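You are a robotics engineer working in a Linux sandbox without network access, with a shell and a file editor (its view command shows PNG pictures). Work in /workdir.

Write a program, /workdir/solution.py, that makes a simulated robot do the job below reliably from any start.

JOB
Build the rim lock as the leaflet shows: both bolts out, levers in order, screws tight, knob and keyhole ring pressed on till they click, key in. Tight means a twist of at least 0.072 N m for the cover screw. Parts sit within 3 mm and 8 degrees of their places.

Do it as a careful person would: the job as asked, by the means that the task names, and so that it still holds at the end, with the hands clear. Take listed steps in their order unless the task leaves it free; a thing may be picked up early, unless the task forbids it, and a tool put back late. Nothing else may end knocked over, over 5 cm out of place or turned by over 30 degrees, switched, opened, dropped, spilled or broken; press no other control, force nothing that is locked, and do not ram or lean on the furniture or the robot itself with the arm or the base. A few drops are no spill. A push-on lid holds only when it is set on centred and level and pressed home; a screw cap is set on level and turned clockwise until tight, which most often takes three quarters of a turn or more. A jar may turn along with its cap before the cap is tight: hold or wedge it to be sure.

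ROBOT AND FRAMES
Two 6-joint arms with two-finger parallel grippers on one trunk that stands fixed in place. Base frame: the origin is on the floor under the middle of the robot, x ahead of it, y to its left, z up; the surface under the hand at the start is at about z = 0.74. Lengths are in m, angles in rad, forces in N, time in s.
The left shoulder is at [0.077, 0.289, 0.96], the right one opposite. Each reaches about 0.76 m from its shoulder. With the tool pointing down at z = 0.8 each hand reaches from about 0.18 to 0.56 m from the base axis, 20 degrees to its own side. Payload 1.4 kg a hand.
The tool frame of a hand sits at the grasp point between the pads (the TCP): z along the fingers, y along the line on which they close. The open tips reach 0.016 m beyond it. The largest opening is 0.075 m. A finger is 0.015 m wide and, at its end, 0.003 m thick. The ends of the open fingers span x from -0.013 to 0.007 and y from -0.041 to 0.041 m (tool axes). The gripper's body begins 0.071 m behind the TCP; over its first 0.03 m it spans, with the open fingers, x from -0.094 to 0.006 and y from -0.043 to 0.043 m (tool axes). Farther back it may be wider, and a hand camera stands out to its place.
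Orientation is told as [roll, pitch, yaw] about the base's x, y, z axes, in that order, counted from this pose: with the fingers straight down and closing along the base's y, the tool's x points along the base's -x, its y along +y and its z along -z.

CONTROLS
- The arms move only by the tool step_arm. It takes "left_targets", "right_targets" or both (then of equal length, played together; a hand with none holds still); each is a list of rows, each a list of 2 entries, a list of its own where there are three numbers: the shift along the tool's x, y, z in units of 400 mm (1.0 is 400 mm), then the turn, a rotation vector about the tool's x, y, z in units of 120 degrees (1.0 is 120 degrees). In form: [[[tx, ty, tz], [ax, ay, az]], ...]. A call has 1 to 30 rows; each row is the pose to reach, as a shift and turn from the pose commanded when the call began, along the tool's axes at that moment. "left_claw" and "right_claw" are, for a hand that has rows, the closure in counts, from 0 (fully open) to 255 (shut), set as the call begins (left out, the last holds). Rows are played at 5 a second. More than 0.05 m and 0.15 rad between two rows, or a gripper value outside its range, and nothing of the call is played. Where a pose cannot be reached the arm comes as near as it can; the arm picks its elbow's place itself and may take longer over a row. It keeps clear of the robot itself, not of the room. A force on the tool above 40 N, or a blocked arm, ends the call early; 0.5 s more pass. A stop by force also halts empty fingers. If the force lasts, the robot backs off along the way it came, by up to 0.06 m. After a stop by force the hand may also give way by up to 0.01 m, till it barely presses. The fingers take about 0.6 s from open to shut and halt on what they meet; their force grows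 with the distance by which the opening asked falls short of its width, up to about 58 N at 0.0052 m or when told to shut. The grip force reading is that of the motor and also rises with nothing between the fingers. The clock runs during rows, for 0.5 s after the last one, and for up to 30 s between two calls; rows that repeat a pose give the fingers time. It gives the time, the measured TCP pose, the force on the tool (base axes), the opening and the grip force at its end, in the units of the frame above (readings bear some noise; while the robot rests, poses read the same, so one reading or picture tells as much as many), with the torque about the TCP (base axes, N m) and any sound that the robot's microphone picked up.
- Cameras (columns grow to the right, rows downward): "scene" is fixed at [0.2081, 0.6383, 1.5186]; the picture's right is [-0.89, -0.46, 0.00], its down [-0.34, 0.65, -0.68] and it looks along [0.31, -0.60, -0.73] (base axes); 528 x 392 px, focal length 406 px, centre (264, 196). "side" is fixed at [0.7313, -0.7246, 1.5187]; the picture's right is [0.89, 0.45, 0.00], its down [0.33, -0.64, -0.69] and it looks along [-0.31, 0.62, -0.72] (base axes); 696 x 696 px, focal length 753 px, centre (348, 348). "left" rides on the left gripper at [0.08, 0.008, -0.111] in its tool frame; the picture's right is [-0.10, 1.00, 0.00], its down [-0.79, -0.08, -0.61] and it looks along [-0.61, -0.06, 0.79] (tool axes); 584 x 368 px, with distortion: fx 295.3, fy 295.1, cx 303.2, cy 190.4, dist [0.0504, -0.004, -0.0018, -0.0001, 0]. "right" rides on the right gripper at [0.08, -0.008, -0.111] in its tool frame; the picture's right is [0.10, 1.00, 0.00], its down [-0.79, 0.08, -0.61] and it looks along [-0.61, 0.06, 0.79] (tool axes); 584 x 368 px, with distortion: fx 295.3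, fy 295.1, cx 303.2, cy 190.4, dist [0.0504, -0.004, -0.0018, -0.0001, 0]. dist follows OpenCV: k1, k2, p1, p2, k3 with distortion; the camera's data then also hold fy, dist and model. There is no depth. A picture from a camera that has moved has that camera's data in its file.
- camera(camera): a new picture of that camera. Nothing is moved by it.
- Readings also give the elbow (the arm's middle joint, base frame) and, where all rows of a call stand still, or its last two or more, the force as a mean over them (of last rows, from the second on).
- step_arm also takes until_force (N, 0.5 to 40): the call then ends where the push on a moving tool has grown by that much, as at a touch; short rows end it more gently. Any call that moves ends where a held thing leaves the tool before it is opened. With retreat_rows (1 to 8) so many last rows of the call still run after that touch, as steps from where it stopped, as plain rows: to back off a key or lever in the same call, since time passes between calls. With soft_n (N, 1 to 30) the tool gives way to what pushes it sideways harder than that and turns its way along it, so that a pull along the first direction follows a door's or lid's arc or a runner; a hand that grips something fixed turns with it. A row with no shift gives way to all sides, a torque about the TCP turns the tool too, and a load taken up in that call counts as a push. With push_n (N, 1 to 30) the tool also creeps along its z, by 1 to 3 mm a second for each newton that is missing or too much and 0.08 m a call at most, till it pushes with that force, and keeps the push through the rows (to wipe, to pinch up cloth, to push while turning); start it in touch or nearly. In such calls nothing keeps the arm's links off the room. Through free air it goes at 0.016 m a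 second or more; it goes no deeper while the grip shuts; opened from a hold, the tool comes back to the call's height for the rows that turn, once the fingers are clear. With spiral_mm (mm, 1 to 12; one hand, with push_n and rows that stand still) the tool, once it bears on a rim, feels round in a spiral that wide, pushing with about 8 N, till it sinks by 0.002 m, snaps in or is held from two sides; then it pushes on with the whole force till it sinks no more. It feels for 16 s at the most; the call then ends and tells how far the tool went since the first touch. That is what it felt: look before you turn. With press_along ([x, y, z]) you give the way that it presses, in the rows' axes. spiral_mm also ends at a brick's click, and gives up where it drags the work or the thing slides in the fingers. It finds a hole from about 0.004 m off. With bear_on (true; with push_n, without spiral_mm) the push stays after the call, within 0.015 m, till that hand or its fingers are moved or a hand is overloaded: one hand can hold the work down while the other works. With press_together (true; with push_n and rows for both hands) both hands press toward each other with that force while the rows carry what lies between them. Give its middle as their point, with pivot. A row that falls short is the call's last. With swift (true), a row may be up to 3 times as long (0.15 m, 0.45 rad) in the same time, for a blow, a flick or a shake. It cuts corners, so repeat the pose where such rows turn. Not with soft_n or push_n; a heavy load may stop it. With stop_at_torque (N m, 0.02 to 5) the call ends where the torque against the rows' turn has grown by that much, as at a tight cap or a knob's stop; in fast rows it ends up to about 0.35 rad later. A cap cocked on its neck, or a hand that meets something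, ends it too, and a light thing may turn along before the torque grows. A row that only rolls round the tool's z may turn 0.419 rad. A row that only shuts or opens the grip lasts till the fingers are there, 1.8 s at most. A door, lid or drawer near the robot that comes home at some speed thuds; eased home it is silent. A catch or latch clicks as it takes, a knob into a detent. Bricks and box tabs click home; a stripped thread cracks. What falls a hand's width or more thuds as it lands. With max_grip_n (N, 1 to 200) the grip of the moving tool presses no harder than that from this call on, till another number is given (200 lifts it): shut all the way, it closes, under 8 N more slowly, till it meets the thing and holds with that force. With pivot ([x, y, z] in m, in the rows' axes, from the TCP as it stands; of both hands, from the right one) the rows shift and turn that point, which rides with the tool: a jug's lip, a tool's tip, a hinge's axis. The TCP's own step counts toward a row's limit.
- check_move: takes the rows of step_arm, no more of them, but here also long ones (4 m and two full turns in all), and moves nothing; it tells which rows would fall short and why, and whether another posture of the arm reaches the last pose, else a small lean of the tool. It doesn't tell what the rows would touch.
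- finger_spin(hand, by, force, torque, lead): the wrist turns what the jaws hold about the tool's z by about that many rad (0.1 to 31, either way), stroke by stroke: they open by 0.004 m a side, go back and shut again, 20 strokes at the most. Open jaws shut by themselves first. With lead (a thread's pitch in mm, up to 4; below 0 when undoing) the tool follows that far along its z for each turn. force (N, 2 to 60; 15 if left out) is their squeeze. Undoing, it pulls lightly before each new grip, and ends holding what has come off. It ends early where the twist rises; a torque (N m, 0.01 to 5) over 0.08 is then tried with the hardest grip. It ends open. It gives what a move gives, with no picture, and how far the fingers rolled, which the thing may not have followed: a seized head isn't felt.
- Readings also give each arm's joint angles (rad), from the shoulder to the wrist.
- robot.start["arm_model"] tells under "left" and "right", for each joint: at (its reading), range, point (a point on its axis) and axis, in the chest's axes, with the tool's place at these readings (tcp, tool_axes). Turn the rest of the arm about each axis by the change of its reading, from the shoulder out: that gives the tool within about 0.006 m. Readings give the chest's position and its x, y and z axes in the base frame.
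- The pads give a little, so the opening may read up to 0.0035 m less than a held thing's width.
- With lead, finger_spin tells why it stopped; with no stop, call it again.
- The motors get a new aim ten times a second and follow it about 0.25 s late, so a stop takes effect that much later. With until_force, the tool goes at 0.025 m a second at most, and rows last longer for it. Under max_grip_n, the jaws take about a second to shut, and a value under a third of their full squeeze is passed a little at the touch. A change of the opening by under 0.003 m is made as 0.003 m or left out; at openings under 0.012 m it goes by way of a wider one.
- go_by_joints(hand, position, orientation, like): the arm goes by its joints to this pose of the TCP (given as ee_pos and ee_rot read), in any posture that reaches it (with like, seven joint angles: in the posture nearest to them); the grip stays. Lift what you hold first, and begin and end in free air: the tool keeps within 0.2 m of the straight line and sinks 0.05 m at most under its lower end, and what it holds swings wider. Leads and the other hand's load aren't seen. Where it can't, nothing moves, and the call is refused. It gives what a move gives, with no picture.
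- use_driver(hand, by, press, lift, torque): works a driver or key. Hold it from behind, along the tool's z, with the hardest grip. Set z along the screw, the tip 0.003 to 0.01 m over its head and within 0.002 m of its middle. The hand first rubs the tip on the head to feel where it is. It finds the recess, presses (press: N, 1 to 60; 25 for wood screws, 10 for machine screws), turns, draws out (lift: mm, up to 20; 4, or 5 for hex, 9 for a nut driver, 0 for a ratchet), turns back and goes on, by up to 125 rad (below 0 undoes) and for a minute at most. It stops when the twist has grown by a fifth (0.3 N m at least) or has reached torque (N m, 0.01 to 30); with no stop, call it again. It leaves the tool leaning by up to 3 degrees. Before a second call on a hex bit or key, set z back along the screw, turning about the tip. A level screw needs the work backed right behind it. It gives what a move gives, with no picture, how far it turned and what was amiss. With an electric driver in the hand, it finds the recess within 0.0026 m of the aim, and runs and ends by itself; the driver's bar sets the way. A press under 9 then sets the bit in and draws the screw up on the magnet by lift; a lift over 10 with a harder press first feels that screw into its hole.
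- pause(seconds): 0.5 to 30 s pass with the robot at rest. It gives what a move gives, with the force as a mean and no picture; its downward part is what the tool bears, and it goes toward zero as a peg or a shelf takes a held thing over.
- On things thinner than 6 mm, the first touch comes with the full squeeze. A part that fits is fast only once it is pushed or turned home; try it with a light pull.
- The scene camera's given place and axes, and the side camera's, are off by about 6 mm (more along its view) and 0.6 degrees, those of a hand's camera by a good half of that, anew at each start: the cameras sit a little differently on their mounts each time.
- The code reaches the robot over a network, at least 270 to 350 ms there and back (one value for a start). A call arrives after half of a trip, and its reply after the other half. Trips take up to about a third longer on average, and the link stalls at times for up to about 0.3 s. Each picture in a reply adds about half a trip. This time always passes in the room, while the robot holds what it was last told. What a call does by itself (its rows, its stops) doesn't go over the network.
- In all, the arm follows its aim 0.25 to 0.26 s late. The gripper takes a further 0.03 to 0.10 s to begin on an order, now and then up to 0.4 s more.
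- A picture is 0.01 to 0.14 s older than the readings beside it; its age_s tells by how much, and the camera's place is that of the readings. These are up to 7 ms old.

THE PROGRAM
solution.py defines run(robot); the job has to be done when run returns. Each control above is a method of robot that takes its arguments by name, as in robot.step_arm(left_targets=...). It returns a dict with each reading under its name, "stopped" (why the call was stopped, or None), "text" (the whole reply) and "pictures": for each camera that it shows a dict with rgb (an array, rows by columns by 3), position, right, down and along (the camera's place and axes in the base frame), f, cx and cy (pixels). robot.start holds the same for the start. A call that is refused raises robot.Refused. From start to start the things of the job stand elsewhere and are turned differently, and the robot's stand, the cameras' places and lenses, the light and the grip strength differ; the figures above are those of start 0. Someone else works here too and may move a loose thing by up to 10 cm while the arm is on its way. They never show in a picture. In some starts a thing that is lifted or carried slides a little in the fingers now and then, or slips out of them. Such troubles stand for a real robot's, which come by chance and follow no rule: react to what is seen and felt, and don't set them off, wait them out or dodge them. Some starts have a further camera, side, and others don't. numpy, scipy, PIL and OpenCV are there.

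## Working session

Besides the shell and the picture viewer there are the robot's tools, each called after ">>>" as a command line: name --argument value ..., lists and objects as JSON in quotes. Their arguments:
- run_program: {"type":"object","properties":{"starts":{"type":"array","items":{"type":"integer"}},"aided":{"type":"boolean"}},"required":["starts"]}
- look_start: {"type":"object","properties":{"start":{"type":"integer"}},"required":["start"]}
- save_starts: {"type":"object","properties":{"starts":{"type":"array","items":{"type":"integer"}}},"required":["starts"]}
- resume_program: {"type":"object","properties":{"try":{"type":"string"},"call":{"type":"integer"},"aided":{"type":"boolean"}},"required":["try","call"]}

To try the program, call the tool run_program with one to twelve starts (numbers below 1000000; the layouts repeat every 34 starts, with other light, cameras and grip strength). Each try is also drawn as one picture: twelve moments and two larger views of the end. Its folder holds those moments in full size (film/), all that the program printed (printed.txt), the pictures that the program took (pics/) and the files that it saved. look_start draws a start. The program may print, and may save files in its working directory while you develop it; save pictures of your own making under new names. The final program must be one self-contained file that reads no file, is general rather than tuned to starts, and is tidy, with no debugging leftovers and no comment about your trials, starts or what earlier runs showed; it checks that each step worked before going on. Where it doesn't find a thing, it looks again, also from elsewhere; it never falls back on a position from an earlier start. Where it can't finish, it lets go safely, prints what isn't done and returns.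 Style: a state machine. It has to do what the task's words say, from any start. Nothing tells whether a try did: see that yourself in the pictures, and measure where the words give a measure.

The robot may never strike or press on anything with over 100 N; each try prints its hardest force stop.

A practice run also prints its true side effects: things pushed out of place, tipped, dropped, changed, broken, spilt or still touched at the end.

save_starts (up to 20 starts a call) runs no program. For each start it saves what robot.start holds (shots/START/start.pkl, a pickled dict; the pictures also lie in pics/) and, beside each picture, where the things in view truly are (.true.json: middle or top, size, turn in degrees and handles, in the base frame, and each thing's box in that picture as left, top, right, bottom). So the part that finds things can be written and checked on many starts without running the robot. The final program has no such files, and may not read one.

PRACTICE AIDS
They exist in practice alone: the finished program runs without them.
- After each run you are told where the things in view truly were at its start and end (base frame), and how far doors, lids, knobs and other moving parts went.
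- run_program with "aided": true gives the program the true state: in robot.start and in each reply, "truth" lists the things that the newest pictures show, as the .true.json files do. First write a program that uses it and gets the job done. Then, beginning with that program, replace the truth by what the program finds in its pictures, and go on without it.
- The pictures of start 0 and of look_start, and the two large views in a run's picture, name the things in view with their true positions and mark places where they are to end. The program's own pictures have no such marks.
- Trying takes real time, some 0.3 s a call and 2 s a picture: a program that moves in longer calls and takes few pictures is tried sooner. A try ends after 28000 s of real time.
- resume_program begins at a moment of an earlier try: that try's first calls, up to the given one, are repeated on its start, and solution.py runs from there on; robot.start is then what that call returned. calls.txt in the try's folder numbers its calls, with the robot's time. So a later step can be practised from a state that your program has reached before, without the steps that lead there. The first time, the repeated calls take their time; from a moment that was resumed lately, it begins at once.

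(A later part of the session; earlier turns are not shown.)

```bash
cd /workdir && wc -l src/*.py && cat src/a_head.py src/e_kin.py src/f_arm.py
```

```text
    97 src/a_head.py
   271 src/b_shape.py
    85 src/c_shapes.py
   125 src/d_view.py
    71 src/d_wfit.py
   147 src/e_find.py
    65 src/e_kin.py
   371 src/f_arm.py
   213 src/g_parts.py
    84 src/h_calib.py
   194 src/i_bench.py
   248 src/j_plan.py
   106 src/k_hold.py
   191 src/k_hunt.py
    69 src/k_screw.py
   270 src/l_job.py
  2607 total
"""Builds the rim lock with two arms, guided by the hand cameras.

Lengths are in millimetres and poses are 4x4 matrices in the robot's base frame.
"""
import functools
import itertools
import re
from dataclasses import dataclass, field

import cv2
import numpy as np
from scipy import ndimage
from scipy.spatial import ConvexHull
from scipy.spatial.transform import Rotation

TABLE = 740.0
X, Y, Z = np.eye(3)
HAND_DOWN = np.diag([-1.0, 1.0, -1.0])


class Setback(Exception):
    """A step did not work out; the state machine may try it again."""


# ---------------------------------------------------------------- poses

def unit(v):
    return v / (np.linalg.norm(v, axis=-1, keepdims=True) + 1e-12)


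def rot(vector):
    return Rotation.from_rotvec(vector).as_matrix()


def turn(axis, degrees):
    return rot(np.asarray(axis) * np.radians(degrees))


def rotvec(matrix):
    return Rotation.from_matrix(matrix).as_rotvec()


def pose(p=(0, 0, 0), r=None):
    t = np.eye(4)
    t[:3, 3] = p
    if r is not None:
        t[:3, :3] = r
    return t


def flat(x, y, z, yaw=0.0):
    return pose((x, y, z), turn(Z, yaw))


def inv(t):
    return pose(-t[:3, :3].T @ t[:3, 3], t[:3, :3].T)


def apply(t, points):
    return np.asarray(points) @ t[:3, :3].T + t[:3, 3]


def apply_each(poses, points):
    return points @ np.swapaxes(poses[..., :3, :3], -1, -2) + poses[..., None, :3, 3]


def shifted(t, by):
    return pose(t[:3, 3] + by, t[:3, :3])


def nudged(t, twist, about):
    """Shifts t by twist[:3] and turns it by twist[3:] round the point `about`."""
    r = rot(twist[3:])
    return pose(about + twist[:3] + r @ (t[:3, 3] - about), r @ t[:3, :3])


def twist_between(a, b, point):
    """The shift of a point of a thing, and its turn, as it goes from pose a to pose b."""
    return np.r_[apply(b, point) - apply(a, point), rotvec(b[:3, :3] @ a[:3, :3].T)]


def angle_between(a, b):
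    return np.degrees(np.linalg.norm(rotvec(a[:3, :3] @ b[:3, :3].T)))


def heading(v):
    return np.degrees(np.arctan2(v[1], v[0]))


def steps(limit, step):
    return np.arange(-int(limit / step), int(limit / step) + 1) * step


def sigmas(shift, degrees):
    return np.r_[np.ones(3) * shift, np.radians(np.ones(3) * degrees)]



# ---------------------------------------------------------------- arm geometry

def spun(axis, angles):
    """Poses that turn about the x, y or z axis (0, 1 or 2) by an array of angles."""
    i, j = (axis + 1) % 3, (axis + 2) % 3
    t = np.tile(np.eye(4), (*np.shape(angles), 1, 1))
    t[..., i, i] = t[..., j, j] = np.cos(angles)
    t[..., j, i] = np.sin(angles)
    t[..., i, j] = -t[..., j, i]
    return t


class Linkage:
    """Kinematics of one arm. At zero the upper arm stands, the forearm is level and the hand hangs."""
    AXES = (2, 1, 1, 1, 0, 2)
    STRETCHED = 0.2 - np.pi / 2

    def __init__(self, model, chest):
        moving = [0, 1, 3, 4, 5, 6]
        at, limits, axes, points = (np.array(model[k])[moving] for k in ("at", "range", "axis", "point"))
        points = (points + chest) * 1000
        tool = pose((np.array(model["tcp"]) + chest) * 1000, Rotation.from_matrix(model["tool_axes"]).as_matrix().T)
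        wrist = points[4] + axes[4] * ((points[5] - points[4]) @ axes[4])
        self.base = np.r_[points[0, :2], points[1, 2]]
        self.lengths = np.linalg.norm(np.diff([self.base, *points[1:4], wrist], axis=0), axis=1)
        self.wrist = apply(inv(tool), wrist)
        offset, upper, fore, drop = self.lengths
        self.links = [pose(self.base), pose(X * offset), pose(Z * upper), pose(X * fore), pose(-Z * drop), pose()]
        self.flange = inv(pose(self.wrist, HAND_DOWN))
        start = self.joints(tool)
        signs = np.sign([frame[:3, k] @ axis for frame, k, axis in zip(self.frames(start), self.AXES, axes)])
        self.limits = np.sort(start[:, None] + signs[:, None] * (limits - at[:, None]))

    def frames(self, joints):
        """The pose of each link, and last that of the tool."""
        frames = [np.eye(4)]
        for link, axis, angle in zip(self.links, self.AXES, np.moveaxis(joints, -1, 0)):
            frames.append(frames[-1] @ link @ spun(axis, angle))
        return frames[1:] + [frames[-1] @ self.flange]

    def tool(self, joints):
        return self.frames(joints)[-1]

    def joints(self, tool):
        """Joint angles for tool poses; NaN where the arm is too short."""
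        offset, upper, fore, drop = self.lengths
        x, y, z = np.moveaxis(tool[..., :3, :3] @ self.wrist + tool[..., :3, 3] - self.base, -1, 0)
        yaw = np.arctan2(y, x)
        m = spun(2, -yaw)[..., :3, :3] @ tool[..., :3, :3] @ HAND_DOWN
        pitch = np.arctan2(m[..., 0, 2], m[..., 2, 2])
        out, up = np.hypot(x, y) - offset + drop * np.sin(pitch), z + drop * np.cos(pitch)
        span = np.hypot(out, up)
        with np.errstate(invalid="ignore"):
            shoulder = np.arctan2(out, up) - np.arccos((upper ** 2 + span ** 2 - fore ** 2) / (2 * upper * span))
            elbow = np.arcsin((upper ** 2 + fore ** 2 - span ** 2) / (2 * upper * fore))
            side = -np.arcsin(m[..., 1, 2])
        return np.stack([yaw, shoulder, elbow, pitch - shoulder - elbow, side,
                         np.arctan2(m[..., 1, 0], m[..., 1, 1])], -1)

    def leeway(self, joints):
        """Degrees left to the nearest joint limit or to the stretched elbow."""
        room = np.minimum(joints - self.limits[:, 0], self.limits[:, 1] - joints)
        room[..., 2] = np.minimum(room[..., 2], (joints[..., 2] - self.STRETCHED) / 2)
        return np.degrees(np.nan_to_num(room.min(-1), nan=-1.0))

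# ---------------------------------------------------------------- one arm

def hand_points(opening):
    """Points on the fingers, palm, wrist and camera, in the tool's frame."""
    points = []
    for z in (16, 14, 11, 8, 4, 0, -5, -11, -18, -26, -37, -50):
        back, front, inner, outer = (np.interp(-z, -FINGER[:, 0], column) for column in FINGER.T[1:])
        points += [(x, side * (opening / 2 + y), z) for x in np.linspace(back, front, 5 if z > 6 else 7)
                   for y in (inner, outer) for side in (1, -1)]
    points += itertools.product(np.linspace(-94, 9, 6), np.linspace(-48, 48, 6), [-55])
    points += itertools.product((-94, -44, 9), (-48, 48), (-80, -105))
    points += itertools.product((-85, -44, -5), (-38, 38), (-140, -200))
    points += itertools.product((40, 74, 102), (-20, 20), (-104, -132))
    return np.array(points)


def hand_shapes(opening):
    return [(FINGERS[side], pose((0, side * opening / 2, 0))) for side in (1, -1)] + [(PALM, pose())]


def platform_gap(points):
    """How far points stay from the platform that the arms stand on."""
    return np.maximum(points[..., 0] - 160, points[..., 2] - 860)


def glide(start, end, stride=30.0, with_start=False):
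    """Evenly spaced poses on the straight way from start to end."""
    shift, swing = end[:3, 3] - start[:3, 3], rotvec(end[:3, :3] @ start[:3, :3].T)
    count = int(max(np.linalg.norm(shift) / stride, np.linalg.norm(swing) / 0.1)) + 1
    return [nudged(start, np.r_[shift, swing] * k / count, start[:3, 3]) for k in range(not with_start, count + 1)]


def way_in(tools):
    """The direction from which the open hand comes to a thing that lies on the bench."""
    return unit(Z - 2 * tools[..., :3, 2])


def camera_pose(picture):
    axes = np.array([picture["right"], picture["down"], picture["along"]]).T
    return pose(np.array(picture["position"]) * 1000, Rotation.from_matrix(axes).as_matrix())


class Uncharted:
    """What is taken for granted about the bench until it has been surveyed."""
    HEADROOM = 90

    def roof(self, points):
        return TABLE + 35

    def leaflet_gap(self, points):
        return LEAFLET_FOOT + LEAFLET_SLOPE * (points[..., 2] - TABLE) - points[..., 0]


class Arm:
    """Moves one hand in true coordinates and takes its pictures.

    The motors' readings are off by a constant angle and a little sag at each joint, and the
    camera and the shoulder sit a little off their mounts. `errors` holds all that once it has
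    been measured. The first joint also has some play, which is kept track of as it turns.
    """
    SAFE_HEIGHT = TABLE + 125
    LAG = np.array([2.2, 4.3, 1.5, 1.0, 3.7, 3.3]) / 1000
    ERROR_DOUBT = np.r_[np.radians([2.0] * 6), 5e-5, 8e-5, 2e-4, 2e-4, sigmas(0.8, 0.3), sigmas(5, 0.7)]
    PLAY = 0.0015
    STIFFNESS = np.array([80, 80, 80, 10, 10, 10]) * 1000.0
    ATTITUDES = [turn(Z, yaw) @ turn(Y, -tilt) @ turn(X, lean) @ HAND_DOWN
                 for yaw in range(-165, 180, 15) for tilt in (-20, -10, 0, 10, 20, 30) for lean in (-15, 0, 15)]

    def __init__(self, robot, side):
        self.robot, self.side = robot, side
        self.sign = 1 if side == "left" else -1
        self.linkage = Linkage(robot.start["arm_model"][side], np.array(robot.start["chest position"]))
        self.swing, self.play_taken, self.clicked = 0.0, 0.0, False
        self.take(robot.start)
        self.lose_aim()
        self.mount = inv(self.reading) @ camera_pose(robot.start["pictures"][side])
        self.errors = np.zeros(len(self.ERROR_DOUBT))
        self.lag, self.load, self.droop = np.zeros(6), np.zeros((0, 3)), np.zeros(6)
        self.ground = Uncharted()

    def take(self, reply):
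        """Keeps the readings of a reply."""
        orientation = Rotation.from_euler("xyz", reply[f"{self.side}_ee_rot"]).as_matrix() @ HAND_DOWN
        reading = pose(np.array(reply[f"{self.side}_ee_pos"]) * 1000, orientation)
        swing = self.linkage.joints(reading)[0]
        self.swing, self.play_taken = swing, np.clip(self.play_taken + self.swing - swing, -self.PLAY, self.PLAY)
        self.reading = nudged(reading, np.r_[0, 0, 0, Z * self.play_taken], self.linkage.base)
        self.opening = reply[f"{self.side}_opening"] * 1000
        self.clicked |= bool(re.search("heard:.*(snap|click)", reply["text"]))
        self.reply = reply

    # ---- readings and true poses

    def camera(self, reading, errors):
        joints = self.linkage.joints(reading)
        frames = self.linkage.frames(joints)
        weight = apply(reading, (-44, 0, -110))
        levers = [np.cross(f[:3, k], f[:3, 3] - weight)[2] for f, k in zip(frames[1:5], Linkage.AXES[1:5])]
        joints += errors[:6] + np.r_[0, errors[6:10] * levers, 0]
        camera = self.linkage.tool(joints) @ self.mount @ pose(errors[10:13], rot(errors[13:16]))
        return nudged(camera, errors[16:], self.linkage.base)

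    def true_pose(self, reading):
        return self.camera(reading, self.errors) @ inv(self.mount)

    @property
    def tool(self):
        return self.true_pose(self.reading)

    def rough_joints(self, tools):
        shoulder = nudged(pose(), self.errors[16:], self.linkage.base)
        mount = self.mount @ pose(self.errors[10:13], rot(self.errors[13:16]))
        return self.linkage.joints(inv(shoulder) @ tools @ self.mount @ inv(mount)) - self.errors[:6]

    def leeway(self, tools):
        return self.linkage.leeway(self.rough_joints(tools))

    def reading_for(self, tool):
        if self.leeway(tool) < -3:
            raise Setback(f"a pose is out of the {self.side} arm's reach")
        reading = self.linkage.tool(self.rough_joints(tool))
        return reading @ inv(self.true_pose(reading)) @ tool

    # ---- moves

    def lose_aim(self):
        self.aim, self.aim_known = self.reading, False

    def try_play(self, aims, **options):
        """Commands a row of poses, given as the motors read them, and tells whether it was played to its end."""
        for chunk in np.array_split(np.array(aims), (len(aims) - 1) // 30 + 1):
            rows = [[list(s[:3, 3] / 400), list(np.degrees(rotvec(s[:3, :3])) / 120)] for s in inv(self.aim) @ chunk]
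            self.take(self.robot.step_arm(**{f"{self.side}_targets": rows}, **options))
            for turned in np.nan_to_num(np.diff(self.linkage.joints(np.array([self.aim, *chunk])), axis=0)):
                self.lag = np.clip(self.lag + turned, -self.LAG, self.LAG)
            self.aim = chunk[-1]
            if self.reply["stopped"] or "out of reach" in self.reply["text"]:
                self.lose_aim()
                return False
        return True

    def play(self, aims, **options):
        if not self.try_play(aims, **options):
            raise Setback(self.reply["stopped"] or f"the {self.side} hand fell short of a pose")

    def aim_for(self, target, start):
        """The aim that ends on a pose when coming from `start`: past it by as much as friction and load hold back."""
        joints, before = (self.linkage.joints(reading) for reading in (self.reading_for(target), start))
        return self.linkage.tool(joints + np.nan_to_num(self.LAG * np.tanh((joints - before) / 0.004)) + self.droop)

    def move(self, target, stride=15.0):
        self.play(glide(self.aim, self.aim_for(target, self.reading), stride))

    def as_read(self, way):
        """A true direction as the motors read it here."""
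        return np.linalg.solve((np.array([self.true_pose(shifted(self.reading, axis))[:3, 3] for axis in (X, Y, Z)])
                                - self.tool[:3, 3]).T, way)

    def lower(self, depth, way=Z):
        self.play(glide(self.aim, shifted(self.aim, -depth * self.as_read(way)), 3.0))

    def aside(self):
        return turn(Z, np.degrees(self.swing) + 60) @ X * 4

    def hop(self, landing, height=4.0, way=Z):
        """Rises, and comes down on a new aim. It always swings in the same way, which makes the friction repeat."""
        up = self.as_read(way)
        self.play([*glide(shifted(self.aim, up * height), shifted(landing, up * height + self.aside()), 15.0, True),
                   *glide(shifted(landing, up * (height + 2)), landing, 3.0, True)])

    def settle(self, target, within=1.0, point=(0, 0, 0), way=Z):
        """Hops onto a pose in free air, and again with a corrected aim, until a point of the tool lies that near its place."""
        landing = self.aim_for(target, shifted(self.reading_for(target), 6 * way + self.aside()))
        for _ in range(4):
            self.hop(landing, way=way)
            miss = twist_between(self.tool, target, point)
            if np.linalg.norm(miss[:3]) > 12:
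                break
            if np.linalg.norm(miss[:3] - 0.6 * way * (miss[:3] @ way)) < within and np.linalg.norm(miss[3:]) < 0.012:
                return
            landing = nudged(self.aim, miss * (0.9, 0.9, 0.9, 0.6, 0.6, 0.6), apply(self.aim, point))
        if np.linalg.norm(miss[:3]) > 4:
            raise Setback(f"something is in the way of the {self.side} hand")

    def land(self, target, way, height, touch=False):
        """Lines the fingertips up at some height before a pose, and goes straight on to it, or till they touch there."""
        tips = 16 * Z
        self.settle(shifted(target, height * way), 0.7, tips, way)
        self.lower((apply(self.tool, tips) - apply(target, tips)) @ way + touch, way)
        if (short := (self.tool - target)[2, 3] + touch) > 1.2:
            self.lower(min(short, 2.5))

    def strain(self, point):
        """How far the aim lies beyond where a point of the tool has got to."""
        return apply(self.aim, point) - apply(self.reading, point)

    def compliance(self):
        """By how much each joint's aim has to lead for every newton that the fingertips press straight down."""
        tips, down = apply(self.reading, 10 * Z), -self.as_read(Z)
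        frames = self.linkage.frames(self.linkage.joints(self.reading))
        return np.array([np.cross(f[:3, k], tips - f[:3, 3]) @ down for f, k in zip(frames, Linkage.AXES)]) / self.STIFFNESS

    def press(self):
        """Presses straight down, harder and harder, till something clicks or the robot will press no more."""
        start, compliance = self.aim, self.compliance()
        for force in (6, 10, 14, 18, 22, 26, 30, 33, 40):
            aim = self.linkage.tool(self.linkage.joints(start) + compliance * force)
            if not self.try_play(glide(self.aim, aim, 6.0) + [aim] * 2):
                return
            if self.clicked:
                break
        self.play(glide(self.aim, start, 10.0))

    def drag(self, by):
        """Bears lightly on what the fingertips touch, and draws it along."""
        start, self.droop = self.tool, 3.0 * self.compliance()
        self.move(start)
        self.move(shifted(start, by), 5.0)
        self.unload()
        self.move(shifted(self.tool, 20 * Z))

    def outline(self, joints):
        """Where the points of the hand and of its load truly are at some joint angles."""
        return apply(self.true_pose(self.linkage.tool(joints)), np.vstack([hand_points(self.opening), self.load]))

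    def lifted(self, joints, rise, back):
        """Joint angles with the tool that much higher and nearer. At its limits the arm draws in and the wrist gives way."""
        inward = -turn(Z, np.degrees(joints[0])) @ X
        options = self.linkage.joints(np.array([shifted(self.linkage.tool(joints), Z * rise + inward * (back + by))
                                                for by in np.linspace(0, rise, 8)]))
        bent = np.nan_to_num(options[:, 2], nan=-np.pi) > min(joints[2], self.linkage.STRETCHED + 0.06) - 1e-6
        chosen = options[bent.argmax()] if bent.any() else joints
        return np.clip(chosen, self.linkage.limits[:, 0] + 0.02, self.linkage.limits[:, 1] - 0.02)

    def route(self, start, end, level):
        """Joint angles for the way up, across and down. The hand and its load cross above a level, clear of the leaflet."""
        def climb(joints, back=0.0):
            rise = max(0.0, level - self.outline(joints)[:, 2].min())
            return [self.lifted(joints, by, back) for by in np.linspace(0, rise, int(rise / 20) + 2)]

        def leaflet_gap(way):
            return min(self.ground.leaflet_gap(self.outline(joints)).min() for joints in way)

        up, down = climb(start), climb(end)
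        sweep = np.linspace(up[-1], down[-1], int(np.abs(down[-1] - up[-1]).max() / 0.09) + 2)
        for back in range(0, 200, 30):
            across = [climb(joints, back)[-1] for joints in sweep]
            if leaflet_gap(across) > min(20, leaflet_gap([up[-1], down[-1]]) - 4):
                break
        return up, across, down[::-1]

    def travel(self, target):
        """Goes to a pose in free air, no higher than it takes to clear what lies beneath the way."""
        start, end = self.linkage.joints(self.reading), self.linkage.joints(self.reading_for(target))
        points = np.vstack([self.outline(joints) for joints in self.route(start, end, self.SAFE_HEIGHT)[1]])
        spare = (points[:, 2] - self.ground.roof(points)).min() - self.ground.HEADROOM
        up, across, down = self.route(start, end, self.SAFE_HEIGHT - max(spare, 0))
        if not self.aim_known:
            self.follow(self.linkage.tool(np.array(up)))
            self.regain_aim()
            up = up[-1:]
        self.follow(self.linkage.tool(np.array([*up[1:], *across, *down]) + self.droop))
        if len(self.load):
            self.weigh()

    def weigh(self):
        """Measures, in free air, by how much the load pulls the joints down."""
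        behind = np.nan_to_num(self.linkage.joints(self.aim) - self.linkage.joints(self.reading) - self.lag)
        self.droop = behind - np.clip(behind, -self.LAG, self.LAG)

    def unload(self):
        self.load, self.droop = np.zeros((0, 3)), np.zeros(6)

    def follow(self, poses):
        self.play([aim for a, b in zip([self.aim, *poses], poses) for aim in glide(a, b, 40.0)])

    def regain_aim(self):
        """Commands an absolute pose, so that the relative rows count from a known one."""
        angles = Rotation.from_matrix(self.aim[:3, :3] @ HAND_DOWN).as_euler("xyz")
        self.take(self.robot.go_by_joints(hand=self.side, position=list(self.aim[:3, 3] / 1000),
                                          orientation=list(angles)))
        self.aim_known = True

    def set_opening(self, width, force=200):
        claw = int(np.clip(round(255 * (1 - width / WIDEST)), 0, 255))
        for play in (self.try_play, self.play):
            if play([self.aim] * (4 if force > 8 else 8), max_grip_n=force, **{f"{self.side}_claw": claw}):
                break

    def open_wide(self):
        if self.opening < WIDEST - 1:
            self.set_opening(WIDEST)

    def withdraw(self):
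        """Lets go of whatever the fingers may have caught, and takes them back and up as far as that can be done."""
        self.unload()
        self.try_play(glide(self.aim, self.reading))
        self.set_opening(self.opening + 4)
        self.try_play(glide(self.aim, shifted(self.reading, 30 * way_in(self.reading)), 8.0))

    @property
    def rest(self):
        return pose((230, self.sign * 400, 960), turn(Z, self.sign * 20) @ HAND_DOWN)

    @property
    def parked(self):
        return np.linalg.norm((self.tool - self.rest)[:3, 3]) < 40

    def park(self):
        if not self.parked:
            self.travel(self.rest)

    # ---- pictures

    def place(self, view):
        """Sets the camera's pose and the hand's shapes of a picture by the present calibration."""
        view.camera = self.camera(view.reading, self.errors)
        view.hand = [(shape, inv(self.mount) @ where) for shape, where in view.shapes]

    def look(self):
        self.take(self.robot.pause(seconds=0.5))
        view = View(self.robot.camera(camera=self.side)["pictures"][self.side])
        view.arm, view.reading, view.shapes = self, self.reading, hand_shapes(self.opening)
        self.place(view)
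        return view

    def find_eye(self, pictures):
        """Measures where the camera sits on the hand, from the mean of some pictures of the open fingers."""
        hand = pose(Z * 2 * TABLE)
        view = View(dict(pictures[0], rgb=np.mean([picture["rgb"] for picture in pictures], axis=0)), hand @ self.mount)
        match = Match([view], open_jaws(self.sign))
        jaws = match.search(hand, view.camera, steps(9, 0.6), steps(9, 0.6), steps(15, 1.5), [0], [0], [0])
        jaws = match.refine(jaws, view.camera, sigmas(4, 0.2), (2.5, 2, 1.5, 1, 0.7, 0.7, 0.7))
        self.mount = inv(jaws) @ view.camera

    def vantages(self, spot, distances):
        """Reachable poses from which the camera has a spot in plain sight, and how poor each view is."""
        sight = self.mount[:3, :3] @ unit(np.array([0, -0.27, 1]))
        tools = np.array([pose(spot - r @ (self.mount[:3, 3] + sight * d), r) for d in distances for r in self.ATTITUDES])
        slants = np.degrees(np.arccos(-tools[:, 2, :3] @ sight))
        flaws = np.maximum(slants, 22) + np.repeat(distances, len(self.ATTITUDES)) / 8 - min(distances) / 8
        ok = self.leeway(tools) > 5
        points = apply_each(tools[ok], hand_points(WIDEST)[::3])
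        ok[ok] = ((points[..., 2] > self.ground.roof(points) + 35) & (self.ground.leaflet_gap(points) > 15)
                  & (platform_gap(points) > 25)).all(1)
        return tools[ok], flaws[ok]

    def effort(self, tools):
        """Degrees by which the busiest joint has to turn to get to each pose."""
        return np.degrees(np.abs(self.rough_joints(tools) - self.linkage.joints(self.reading)).max(-1))

    def look_at(self, spot, distances):
        tools, flaws = self.vantages(spot, distances)
        if not len(tools):
            raise Setback(f"the {self.side} camera cannot be brought to a place")
        self.travel(tools[np.argmin(flaws + 0.25 * self.effort(tools))])
        return self.look()

    def stereo(self, spot, distances):
        """Two poses that see a spot from well apart, and how poor the pair is."""
        tools, flaws = self.vantages(spot, distances)
        if not len(tools):
            return np.inf, []
        sights = unit(apply_each(tools, self.mount[None, :3, 3])[:, 0] - spot)
        some = np.argsort(flaws + 0.05 * self.effort(tools))[:400]
        apart = np.degrees(np.arccos(np.clip(sights[some] @ sights[some].T, -1, 1)))
        joints = np.degrees(self.rough_joints(tools[some]))
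        costs = (flaws[some, None] + flaws[some] + 1.5 * np.maximum(32 - apart, 0)
                 + 0.05 * np.abs(joints[:, None] - joints).max(-1))
        return costs.min(), tools[some[list(np.unravel_index(costs.argmin(), costs.shape))]]
```

```bash
cd /workdir && cat src/g_parts.py src/k_hold.py
```

```text
# ---------------------------------------------------------------- the parts and how to hold them

PAD = np.array([(x, 0, z) for z in np.arange(16, -12, -0.25) for x in np.arange(-27, 5.6, 0.25)
                if x >= -5.2 - (16 - z) * 0.8])
TILTS = steps(60, 7.5)
SPINS = [flat(0, 0, 0, yaw) for yaw in range(0, 360, 15)]


@dataclass
class Grip:
    tool: np.ndarray    # the tool's pose in the part's frame
    width: float
    slack: float        # how much wider than that the fingers come to it
    cost: float
    final: bool         # the part can be put home in this grip


def pinches(point, across, width, beyond, cost=0.0, final=True, down=-Z, tilts=TILTS, leans=(0,), slack=8.0):
    """Grips that close along `across` on a point, with the fingertips that far beyond it."""
    grips = []
    for tilt in tilts:
        r = turn(Y, tilt)
        depths = PAD @ r[2]
        spot = PAD[np.abs(depths - depths.max() + beyond) < 0.2].mean(0)
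        for y, lean in itertools.product((across, -across), leans):
            axes = np.c_[np.cross(y, down), y, down] @ turn(X, lean)
            grips.append(Grip(pose(point - axes @ r @ spot, axes @ r), width, slack,
                              cost + (lean / 12) ** 2, final and not lean))
    return grips


def round_about(point, width, beyond, yaws, cost=0.0):
    return [grip for yaw in yaws for grip in pinches(point, turn(Z, yaw) @ X, width, beyond, cost)]


def any_way(point, across, width, beyond, cost=1.0, down=-Z):
    """Grips from all sides on a line through a part. They only serve to carry it."""
    return [grip for quarter in range(4) for grip in pinches(point, across, width, beyond, cost, False,
                                                             turn(across, 90 * quarter) @ down, steps(45, 15), (-15, 0, 15))]


def askew(point, width, beyond, down):
    """Grips on a lying rod that bring it round as the fingers close."""
    return [grip for skew in (-40, -20, 20, 40)
            for grip in pinches(point, turn(down, skew) @ X, width, beyond, 1.5 + (skew / 25) ** 2, False, down,
                                steps(45, 15), (-15, 0, 15), 10 + abs(skew) / 4)]


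def lying(shape, rotation=np.eye(3), height=0.0):
    """The pose in which a shape, so turned, rests with its middle over the origin."""
    corners = np.vstack(shape.corners) @ rotation.T
    low, high = corners.min(0), corners.max(0)
    return pose((*-(low + high)[:2] / 2, height - low[2]), rotation)


@dataclass(eq=False)
class Thing:
    """Something on the bench, and how to know it in a picture."""
    name: str
    shape: Shape
    colour: str
    rests: list = None          # poses in which it may lie, the likeliest first
    mark: Shape = None          # the piece of it that has the colour, if not all
    ground: str = "table"       # what is seen round that piece; None for anything else
    cue: str = "shade"          # what shows its edges best against the table
    rock: float = 0.0           # mm and degrees by which it may lie off its resting pose
    twins: list = None          # turns that leave it as it was
    where: np.ndarray = None
    tumbled: bool = False       # it lies in none of its resting poses
    dismissed: list = field(default_factory=list)

    def __post_init__(self):
        self.rests = self.rests or [lying(self.shape)]
        self.twins = np.array(self.twins or [pose()])

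    @property
    def middle(self):
        return apply(self.where, self.shape.centre)

    @property
    def looseness(self):
        """The spread of its pose, in base axes, about a fair guess of where it lies."""
        return sigmas((5, 5, self.rock or 0.3), (self.rock or 0.2, self.rock or 0.2, 8))

    @property
    def least_score(self):
        """The share of its edges that has to show for it to count as seen."""
        return 0.15 if self.colour == "steel" else 0.28

    def nearest_rest(self, where):
        """The resting pose that is nearest to a fitted one."""
        rest, twin = min(itertools.product(self.rests, self.twins), key=lambda pair: np.linalg.norm(
            (pair[0][2] - (where @ pair[1])[2] + (0, 0, 0, TABLE)) * (50, 50, 50, 1)))
        turned = (where @ twin)[:3, :3] @ rest[:3, :3].T
        place = flat(0, 0, TABLE, heading(turned[:2, 0] + turned[1::-1, 1] * (1, -1))) @ rest @ inv(twin)
        return shifted(place, (apply(where, self.shape.centre) - apply(place, self.shape.centre)) * (1, 1, 0))

    def rests_at(self, where, within):
        """Tells whether a pose is within about so many mm of a resting one."""
        shift, angle = self.apart(where, self.nearest_rest(where))
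        return shift < within + self.rock and angle < within * (2 + 40 / self.shape.radius) + self.rock

    def at_rest(self, where):
        return where if self.rock or self.tumbled else self.nearest_rest(where)

    def lay(self, where, within):
        """Takes it to lie at a pose, or in the nearest resting pose if that is within so many mm."""
        self.tumbled = not self.rests_at(where, within)
        self.where = self.at_rest(where)

    def is_round(self, where):
        return len(self.twins) >= len(SPINS) and abs(where[2, 2]) > 0.9

    def apart(self, a, b):
        """By how many mm and degrees two poses of it differ."""
        shift = np.linalg.norm(twist_between(a, b, self.shape.centre)[:3])
        if len(self.twins) >= len(SPINS):
            cosine = a[:3, 2] @ b[:3, 2]
            return shift, np.degrees(np.arccos(min(1.0, abs(cosine) if self.shape in (SPRING, RING) else cosine)))
        return shift, min(angle_between(a @ twin, b) for twin in self.twins)


@dataclass(eq=False)
class Part(Thing):
    """A piece of the lock, and how it goes in."""
    home: np.ndarray = None     # its pose in the case's frame
    entry: float = 0.0          # how far above its home it begins to be guided
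    drop: float = 0.0           # how far above its home the fingers may stop
    enough: float = 1.3         # up to this far above its home it counts as in
    tip: tuple = (0, 0, 0)      # the point of it that has the least room going in
    grips: list = None
    finish: str = None          # "screw" or "press", if it has to be made fast
    failed_grips: list = field(default_factory=list)
    fast: bool = False
    fitted: bool = False

    def is_in(self, home):
        """Tells whether it has gone into its place, whether or not it has been made fast."""
        shift = twist_between(home, self.where, self.shape.centre)
        return np.hypot(*shift[:2]) < 2.4 and -2.5 < shift[2] < self.enough + 0.8 and self.apart(home, self.where)[1] < 6.5

    def shunned(self, tools):
        """An extra cost on the grips that are like one that has failed."""
        return sum(1.5 * np.exp(((tools[:, :3, :3] * t[:3, :3]).sum((1, 2)) - 3) * 4) for t in self.failed_grips)


def fixtures():
    return (Thing("case", CASE, "dark", [pose()], mark=Shape(box(-75, 75, -56, 56, 8, RIM)), ground="warm"),
            Thing("lever rack", RACK, "warm"), Thing("spindle stand", STAND, "warm"))


def works():
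    """The parts that go into the case, in the leaflet's order."""
    yield Part("deadbolt", DEADBOLT, "warm", home=pose((*PIVOT, FLOOR)), entry=19, tip=(30, 0, 0),
               grips=pinches((78, 0, 9), Y, 24, 3) + pinches((101, 0, 10), Y, 24, 2, 1)
               + pinches((88.5, 0, 10), X, 36.1, 4, 0.3) + any_way((80, 0, 8), Y, 24, 3)
               + any_way((80, 0, 8), Z, 16, 3, down=Y) + any_way((35, 0, 1.5), Y, 20, 2, 2))
    tail = Shape(Prism(arc(0, 0, 9.5, 98, 262) + [(31, -13.8), (31, 10), (20.3, 12.3)], 0, 3))
    flat_grips = (pinches((42, 0, 1.5), Y, 28, 2.3) + pinches((42, 0, 1.5), Y, 28, 1.3, 0.5)
                  + pinches((12.4, 0, 1.5), X, 43.8, 1.3, 3, False, slack=4.5)
                  + pinches((60, 0, 1.5), X, 8, 1.3, 3.5, False, slack=4.5)
                  + any_way((42, 0, 1.5), Y, 28, 2.5, 2) + any_way((55, 0, 1.5), Y, 28, 1.5, 2)
                  + any_way((0, 0, 1.5), Y, 19.2, 1.5, 2) + any_way((20, 0, 1.5), Z, 3, 0.5, 2, Y))
    for k, colour in enumerate(("red", "yellow", "green", "blue", "white")):
        yield Part(f"{colour} lever", LEVER, colour, [lying(LEVER, height=14), lying(LEVER)], tail, None,
                   home=pose((*PIVOT, 15 + 3 * k)), entry=16 - 3 * k, drop=0.3, enough=1.6, grips=flat_grips)
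    yield Part("latch", LATCH, "warm", home=pose((-55.5, LATCH_LINE, FLOOR)), entry=19, tip=(85, 0, 0),
               grips=pinches((66, 0, 1.8), Y, 10, 1.8, 0.5) + pinches((127.5, 7, 11), X, 34, 2.5, 0.5)
               + any_way((119, 0, 8), Y, 20, 3, 0.5) + any_way((119, 0, 8), Z, 16, 3, down=Y)
               + any_way((85, 0, 1.8), Y, 10, 1.8))
    yield Part("follower", FOLLOWER, "warm", home=flat(*HUB, FLOOR, -90), entry=9,
               grips=round_about((0, 0, 15.3), 17.8, 2.7, range(0, 180, 15), 0.4)
               + round_about((0, 0, 13), 17.8, 4, range(60, 121, 15)) + any_way((0, 0, 9), Y, 17.8, 3)
               + any_way((0, 0, 9), Z, 18, 3, down=Y) + any_way((23, 0, 9.5), Y, 7, 2.5, 2))
    yield Part("spring", SPRING, "steel", [lying(SPRING, turn(Y, 90), 0.4)], cue="tint",
               twins=[spin @ pose(r=turn(X, flip)) for spin in SPINS[::2] for flip in (0, 180)],
               home=pose((40.5, LATCH_LINE, 21.5), turn(Y, 90)), entry=12.5, drop=2, enough=3.3,
               grips=pinches((0, 0, 0), Y, 12, 2.5, down=X) + pinches((0, 0, 0), Y, 12, 2.5, 0.7, down=X, slack=4.5)
               + any_way((0, 0, 8), Y, 12, 3) + pinches((0, 0, 0), Z, 27, 3.5, 2, False, down=X))


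def trim():
    """The cover and what goes onto it, in the leaflet's order."""
    yield Part("cover", COVER, "dark", [lying(COVER, height=8)], rock=12, home=pose((0, 0, RIM)), entry=4.3, tip=(-46, 0, 0),
               grips=[grip for off in steps(75, 15) for grip in round_about((*HUB, 9), 23.8, 5, [22 + off], (off / 35) ** 2)])
    level = turn(X, 79.5) @ -Z
    by_head = (pinches((0, 0, 15.9), X, 8.8, 3.5, tilts=[0]) + pinches((0, 0, 15.9), X, 8.8, 4, 1, down=level)
               + pinches((0, 0, 6.5), X, 4.9, 2.4, 0.5, False, level, leans=(-15, 0, 15))
               + pinches((0, 0, 15.9), X, 8.8, 2.5, 1.2, False, level, leans=(-20, -10, 10, 20))
               + askew((0, 0, 7), 4.9, 2.4, level))
    for name, hole in zip(("first", "second"), SCREW_HOLES):
        yield Part(f"{name} screw", SCREW, "steel", [lying(SCREW, turn(X, -79.5))], cue="tint", twins=SPINS,
                   home=pose((*hole, LID - 14)), entry=14, drop=10, enough=12, grips=by_head, finish="screw")
    yield Part("spindle", SPINDLE, "steel", twins=SPINS[::6], home=flat(*HUB, FLOOR), entry=33.5,
               grips=round_about((0, 0, 47), 7.7, 7, range(0, 90, 15)) + pinches((0, 0, 49), X, 7.7, 3.5, 1, down=Y)
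               + any_way((0, 0, 20), X, 8, 3.5))
    yield Part("rose", ROSE, "warm", twins=SPINS, home=pose((*HUB, LID)), entry=11.5,
               grips=pinches((0, 0, 1.2), X, 46, 1.2) + pinches((0, 0, 1.2), X, 46, 3, 1, False, Z)
               + pinches((0, 0, 1.2), X, 46, 3, 2, False, Y))
    yield Part("keyhole ring", RING, "warm", twins=[spin @ flip for spin in SPINS for flip in (pose(), pose(9 * Z, turn(X, 180)))],
               home=pose((*RING_SEAT, LID)), entry=4.2, enough=2.5, finish="press",
               grips=pinches((0, 0, 6.3), X, 32, 3.2) + pinches((0, 0, 4.5), X, 32, 3, 1, False, Y))
    yield Part("knob", KNOB, "white", twins=SPINS, home=pose((*HUB, 45.5)), entry=20.5, enough=15, finish="press",
               grips=pinches((0, 0, 32.3), X, 48.8, 10) + any_way((0, 0, 32.3), X, 48.8, 8) + any_way((0, 0, 8), X, 22.4, 4)
               + [grip for slope, width in ((30, 45.2), (45, 41.3), (60, 36.9)) for grip in pinches(
                   (0, 0, 32.3), turn(Y, slope) @ X, width, 8, slope / 12, False, turn(Y, slope) @ -Z, steps(75, 7.5))])
    level = turn(X, 97) @ -Z
    yield Part("key", KEY, "steel", [lying(KEY, turn(X, -97))], cue="tint", home=pose((*KEYHOLE, FLOOR)), entry=26,
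               grips=pinches((0, 0, 76), Y, 3.6, 13) + pinches((0, 0, 73.5), X, 32, 7, 0.5)
               + [grip for z in (38, 26) for grip in pinches((0, 0, z), X, 6, 4, (38 - z) / 12, False, level, leans=steps(30, 10))]
               + askew((0, 0, 38), 6, 4, level) + any_way((0, 0, 38), X, 6, 3, 1.5) + any_way((0, 0, 38), Y, 6, 3, 1.5))


# ---------------------------------------------------------------- a part in a hand

def clipped(vector, length):
    return vector * min(1.0, length / (np.linalg.norm(vector) + 1e-9))


def track(match, guess, frame, doubt, *searches):
    """Score and pose of a thing that most likely lies at the guess, but may have moved within some ranges."""
    spreads = (1.5, 1, 0.7, 0.7)
    near = match.refine(guess, frame, doubt, spreads)
    best = match.score(near), near
    bar = 1.15 * best[0] + 0.03
    for ranges in searches:
        far = match.refine(match.search(guess, frame, *ranges), frame, 3 * doubt, spreads)
        if (score := match.score(far)) > bar:
            best, bar = (score, far), score
    return best


class Hold:
    """A part between the fingers of one hand."""
    PRELOAD = 5.0
    SPOTS = np.dstack(np.meshgrid(steps(4, 0.25), steps(4, 0.25)))
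    BELIEF = 1 / (1 + (SPOTS ** 2).sum(-1) / 3) ** 2

    def __init__(self, bench, arm, part, grip, where):
        """Shuts the fingers on a part that is at `where`."""
        self.bench, self.arm, self.part, self.grip = bench, arm, part, grip
        off = inv(arm.tool) @ where @ grip.tool
        self.in_hand = self.seat = pose(off[:3, 3] * (1, 0, 1), rot(rotvec(off[:3, :3]) * Y)) @ inv(grip.tool)
        arm.clicked = part.fast = False
        arm.load = apply(self.in_hand, part.shape.some(200))
        if grip.width < 13:
            arm.set_opening(0, 3)
        arm.set_opening(0)

    @property
    def where(self):
        return self.arm.tool @ self.in_hand

    @property
    def firm(self):
        return max(0.85 * self.grip.width - 3, 0.6) < self.arm.opening < self.grip.width + 2

    def tool_for(self, where):
        return where @ inv(self.in_hand)

    def inspect(self, view):
        """Measures how the part sits in the fingers, starting from where it was last seen to come to rest."""
        tool, where = self.arm.tool, self.arm.tool @ self.seat
        up = (where[:3, :3] @ self.part.home[2, :3]) if self.grip.final else Z
        frame = pose(apply(tool, Z * 10), np.c_[unit(np.cross(tool[:3, 1], up)), tool[:3, 1],
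                                                unit(np.cross(np.cross(tool[:3, 1], up), tool[:3, 1]))])
        score, where = track(self.bench.match([view], self.part, where), where, frame, sigmas((0.7, 0.4, 0.6), (0.7, 1.5, 1.5)),
                             (steps(6, 1), steps(1, 1), steps(6, 2), [0], steps(12, 2), steps(2, 2)),
                             (steps(2, 1), steps(1, 1), steps(2, 2), [0], steps(6, 2), steps(20, 1)))
        self.in_hand = inv(tool) @ where
        shift, angle = self.part.apart(self.seat, self.in_hand)
        if shift > 1.5 or angle > 2.5:
            self.seat = self.in_hand
        self.arm.load = apply(self.in_hand, self.part.shape.some(200))
        self.part.where = None
        return score

    def bring(self, where, within):
        self.arm.settle(self.tool_for(where), within, apply(self.in_hand, self.part.tip))

    def offset(self, goal):
        return apply(self.where, self.part.tip) - apply(goal, self.part.tip)

    def sink(self, goal, slack):
        """Lets the part down by stages, with a light load, and tells whether it got down to the goal."""
        arm, tip = self.arm, apply(self.in_hand, self.part.tip)
        height, before = self.offset(goal)[2], np.inf
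        while height > 0.3 and before - height > 1.2:
            arm.lower(arm.strain(tip)[2] - slack + min(height + 2, self.PRELOAD))
            height, before = self.offset(goal)[2], height
        return height < self.part.enough - self.part.drop

    def feel_in(self, goal, taps=20):
        """Sinks the part to the goal. Where it lands on a rim, it taps about for the way in."""
        arm, tip = self.arm, apply(self.in_hand, self.part.tip)
        slack, belief = arm.strain(tip)[2], self.BELIEF.copy()
        seated = self.sink(goal, slack)
        for _ in range(taps):
            if seated:
                break
            landed = self.offset(goal)
            belief *= 1 - 0.8 * np.exp(-((self.SPOTS - landed[:2]) ** 2).sum(-1) / 0.6)
            spot = self.SPOTS.reshape(-1, 2)[ndimage.gaussian_filter(belief, 1.5).argmax()]
            arm.hop(shifted(arm.aim, np.r_[clipped(spot - landed[:2], 2.5), 0]), self.PRELOAD + 4)
            seated = self.offset(goal)[2] < max(landed[2] - 1.5, self.part.enough - self.part.drop) and self.sink(goal, slack)
        return seated

    def let_go(self, way):
        """Opens the fingers as far as there is room, and takes them away."""
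        arm = self.arm
        self.part.where, self.part.fast = self.where, arm.clicked
        arm.play([arm.reading] * 2)
        openings = np.minimum(self.grip.width + np.arange(RELEASE, 12, 1.5), WIDEST)
        room = gaps(hand_at(arm.tool[None], openings), self.bench.others(self.part)).min(1)
        arm.set_opening(openings[np.argmax(np.minimum(room, (openings - self.grip.width) / 2))])
        arm.unload()
        arm.move(shifted(arm.tool, way), 8.0)
```

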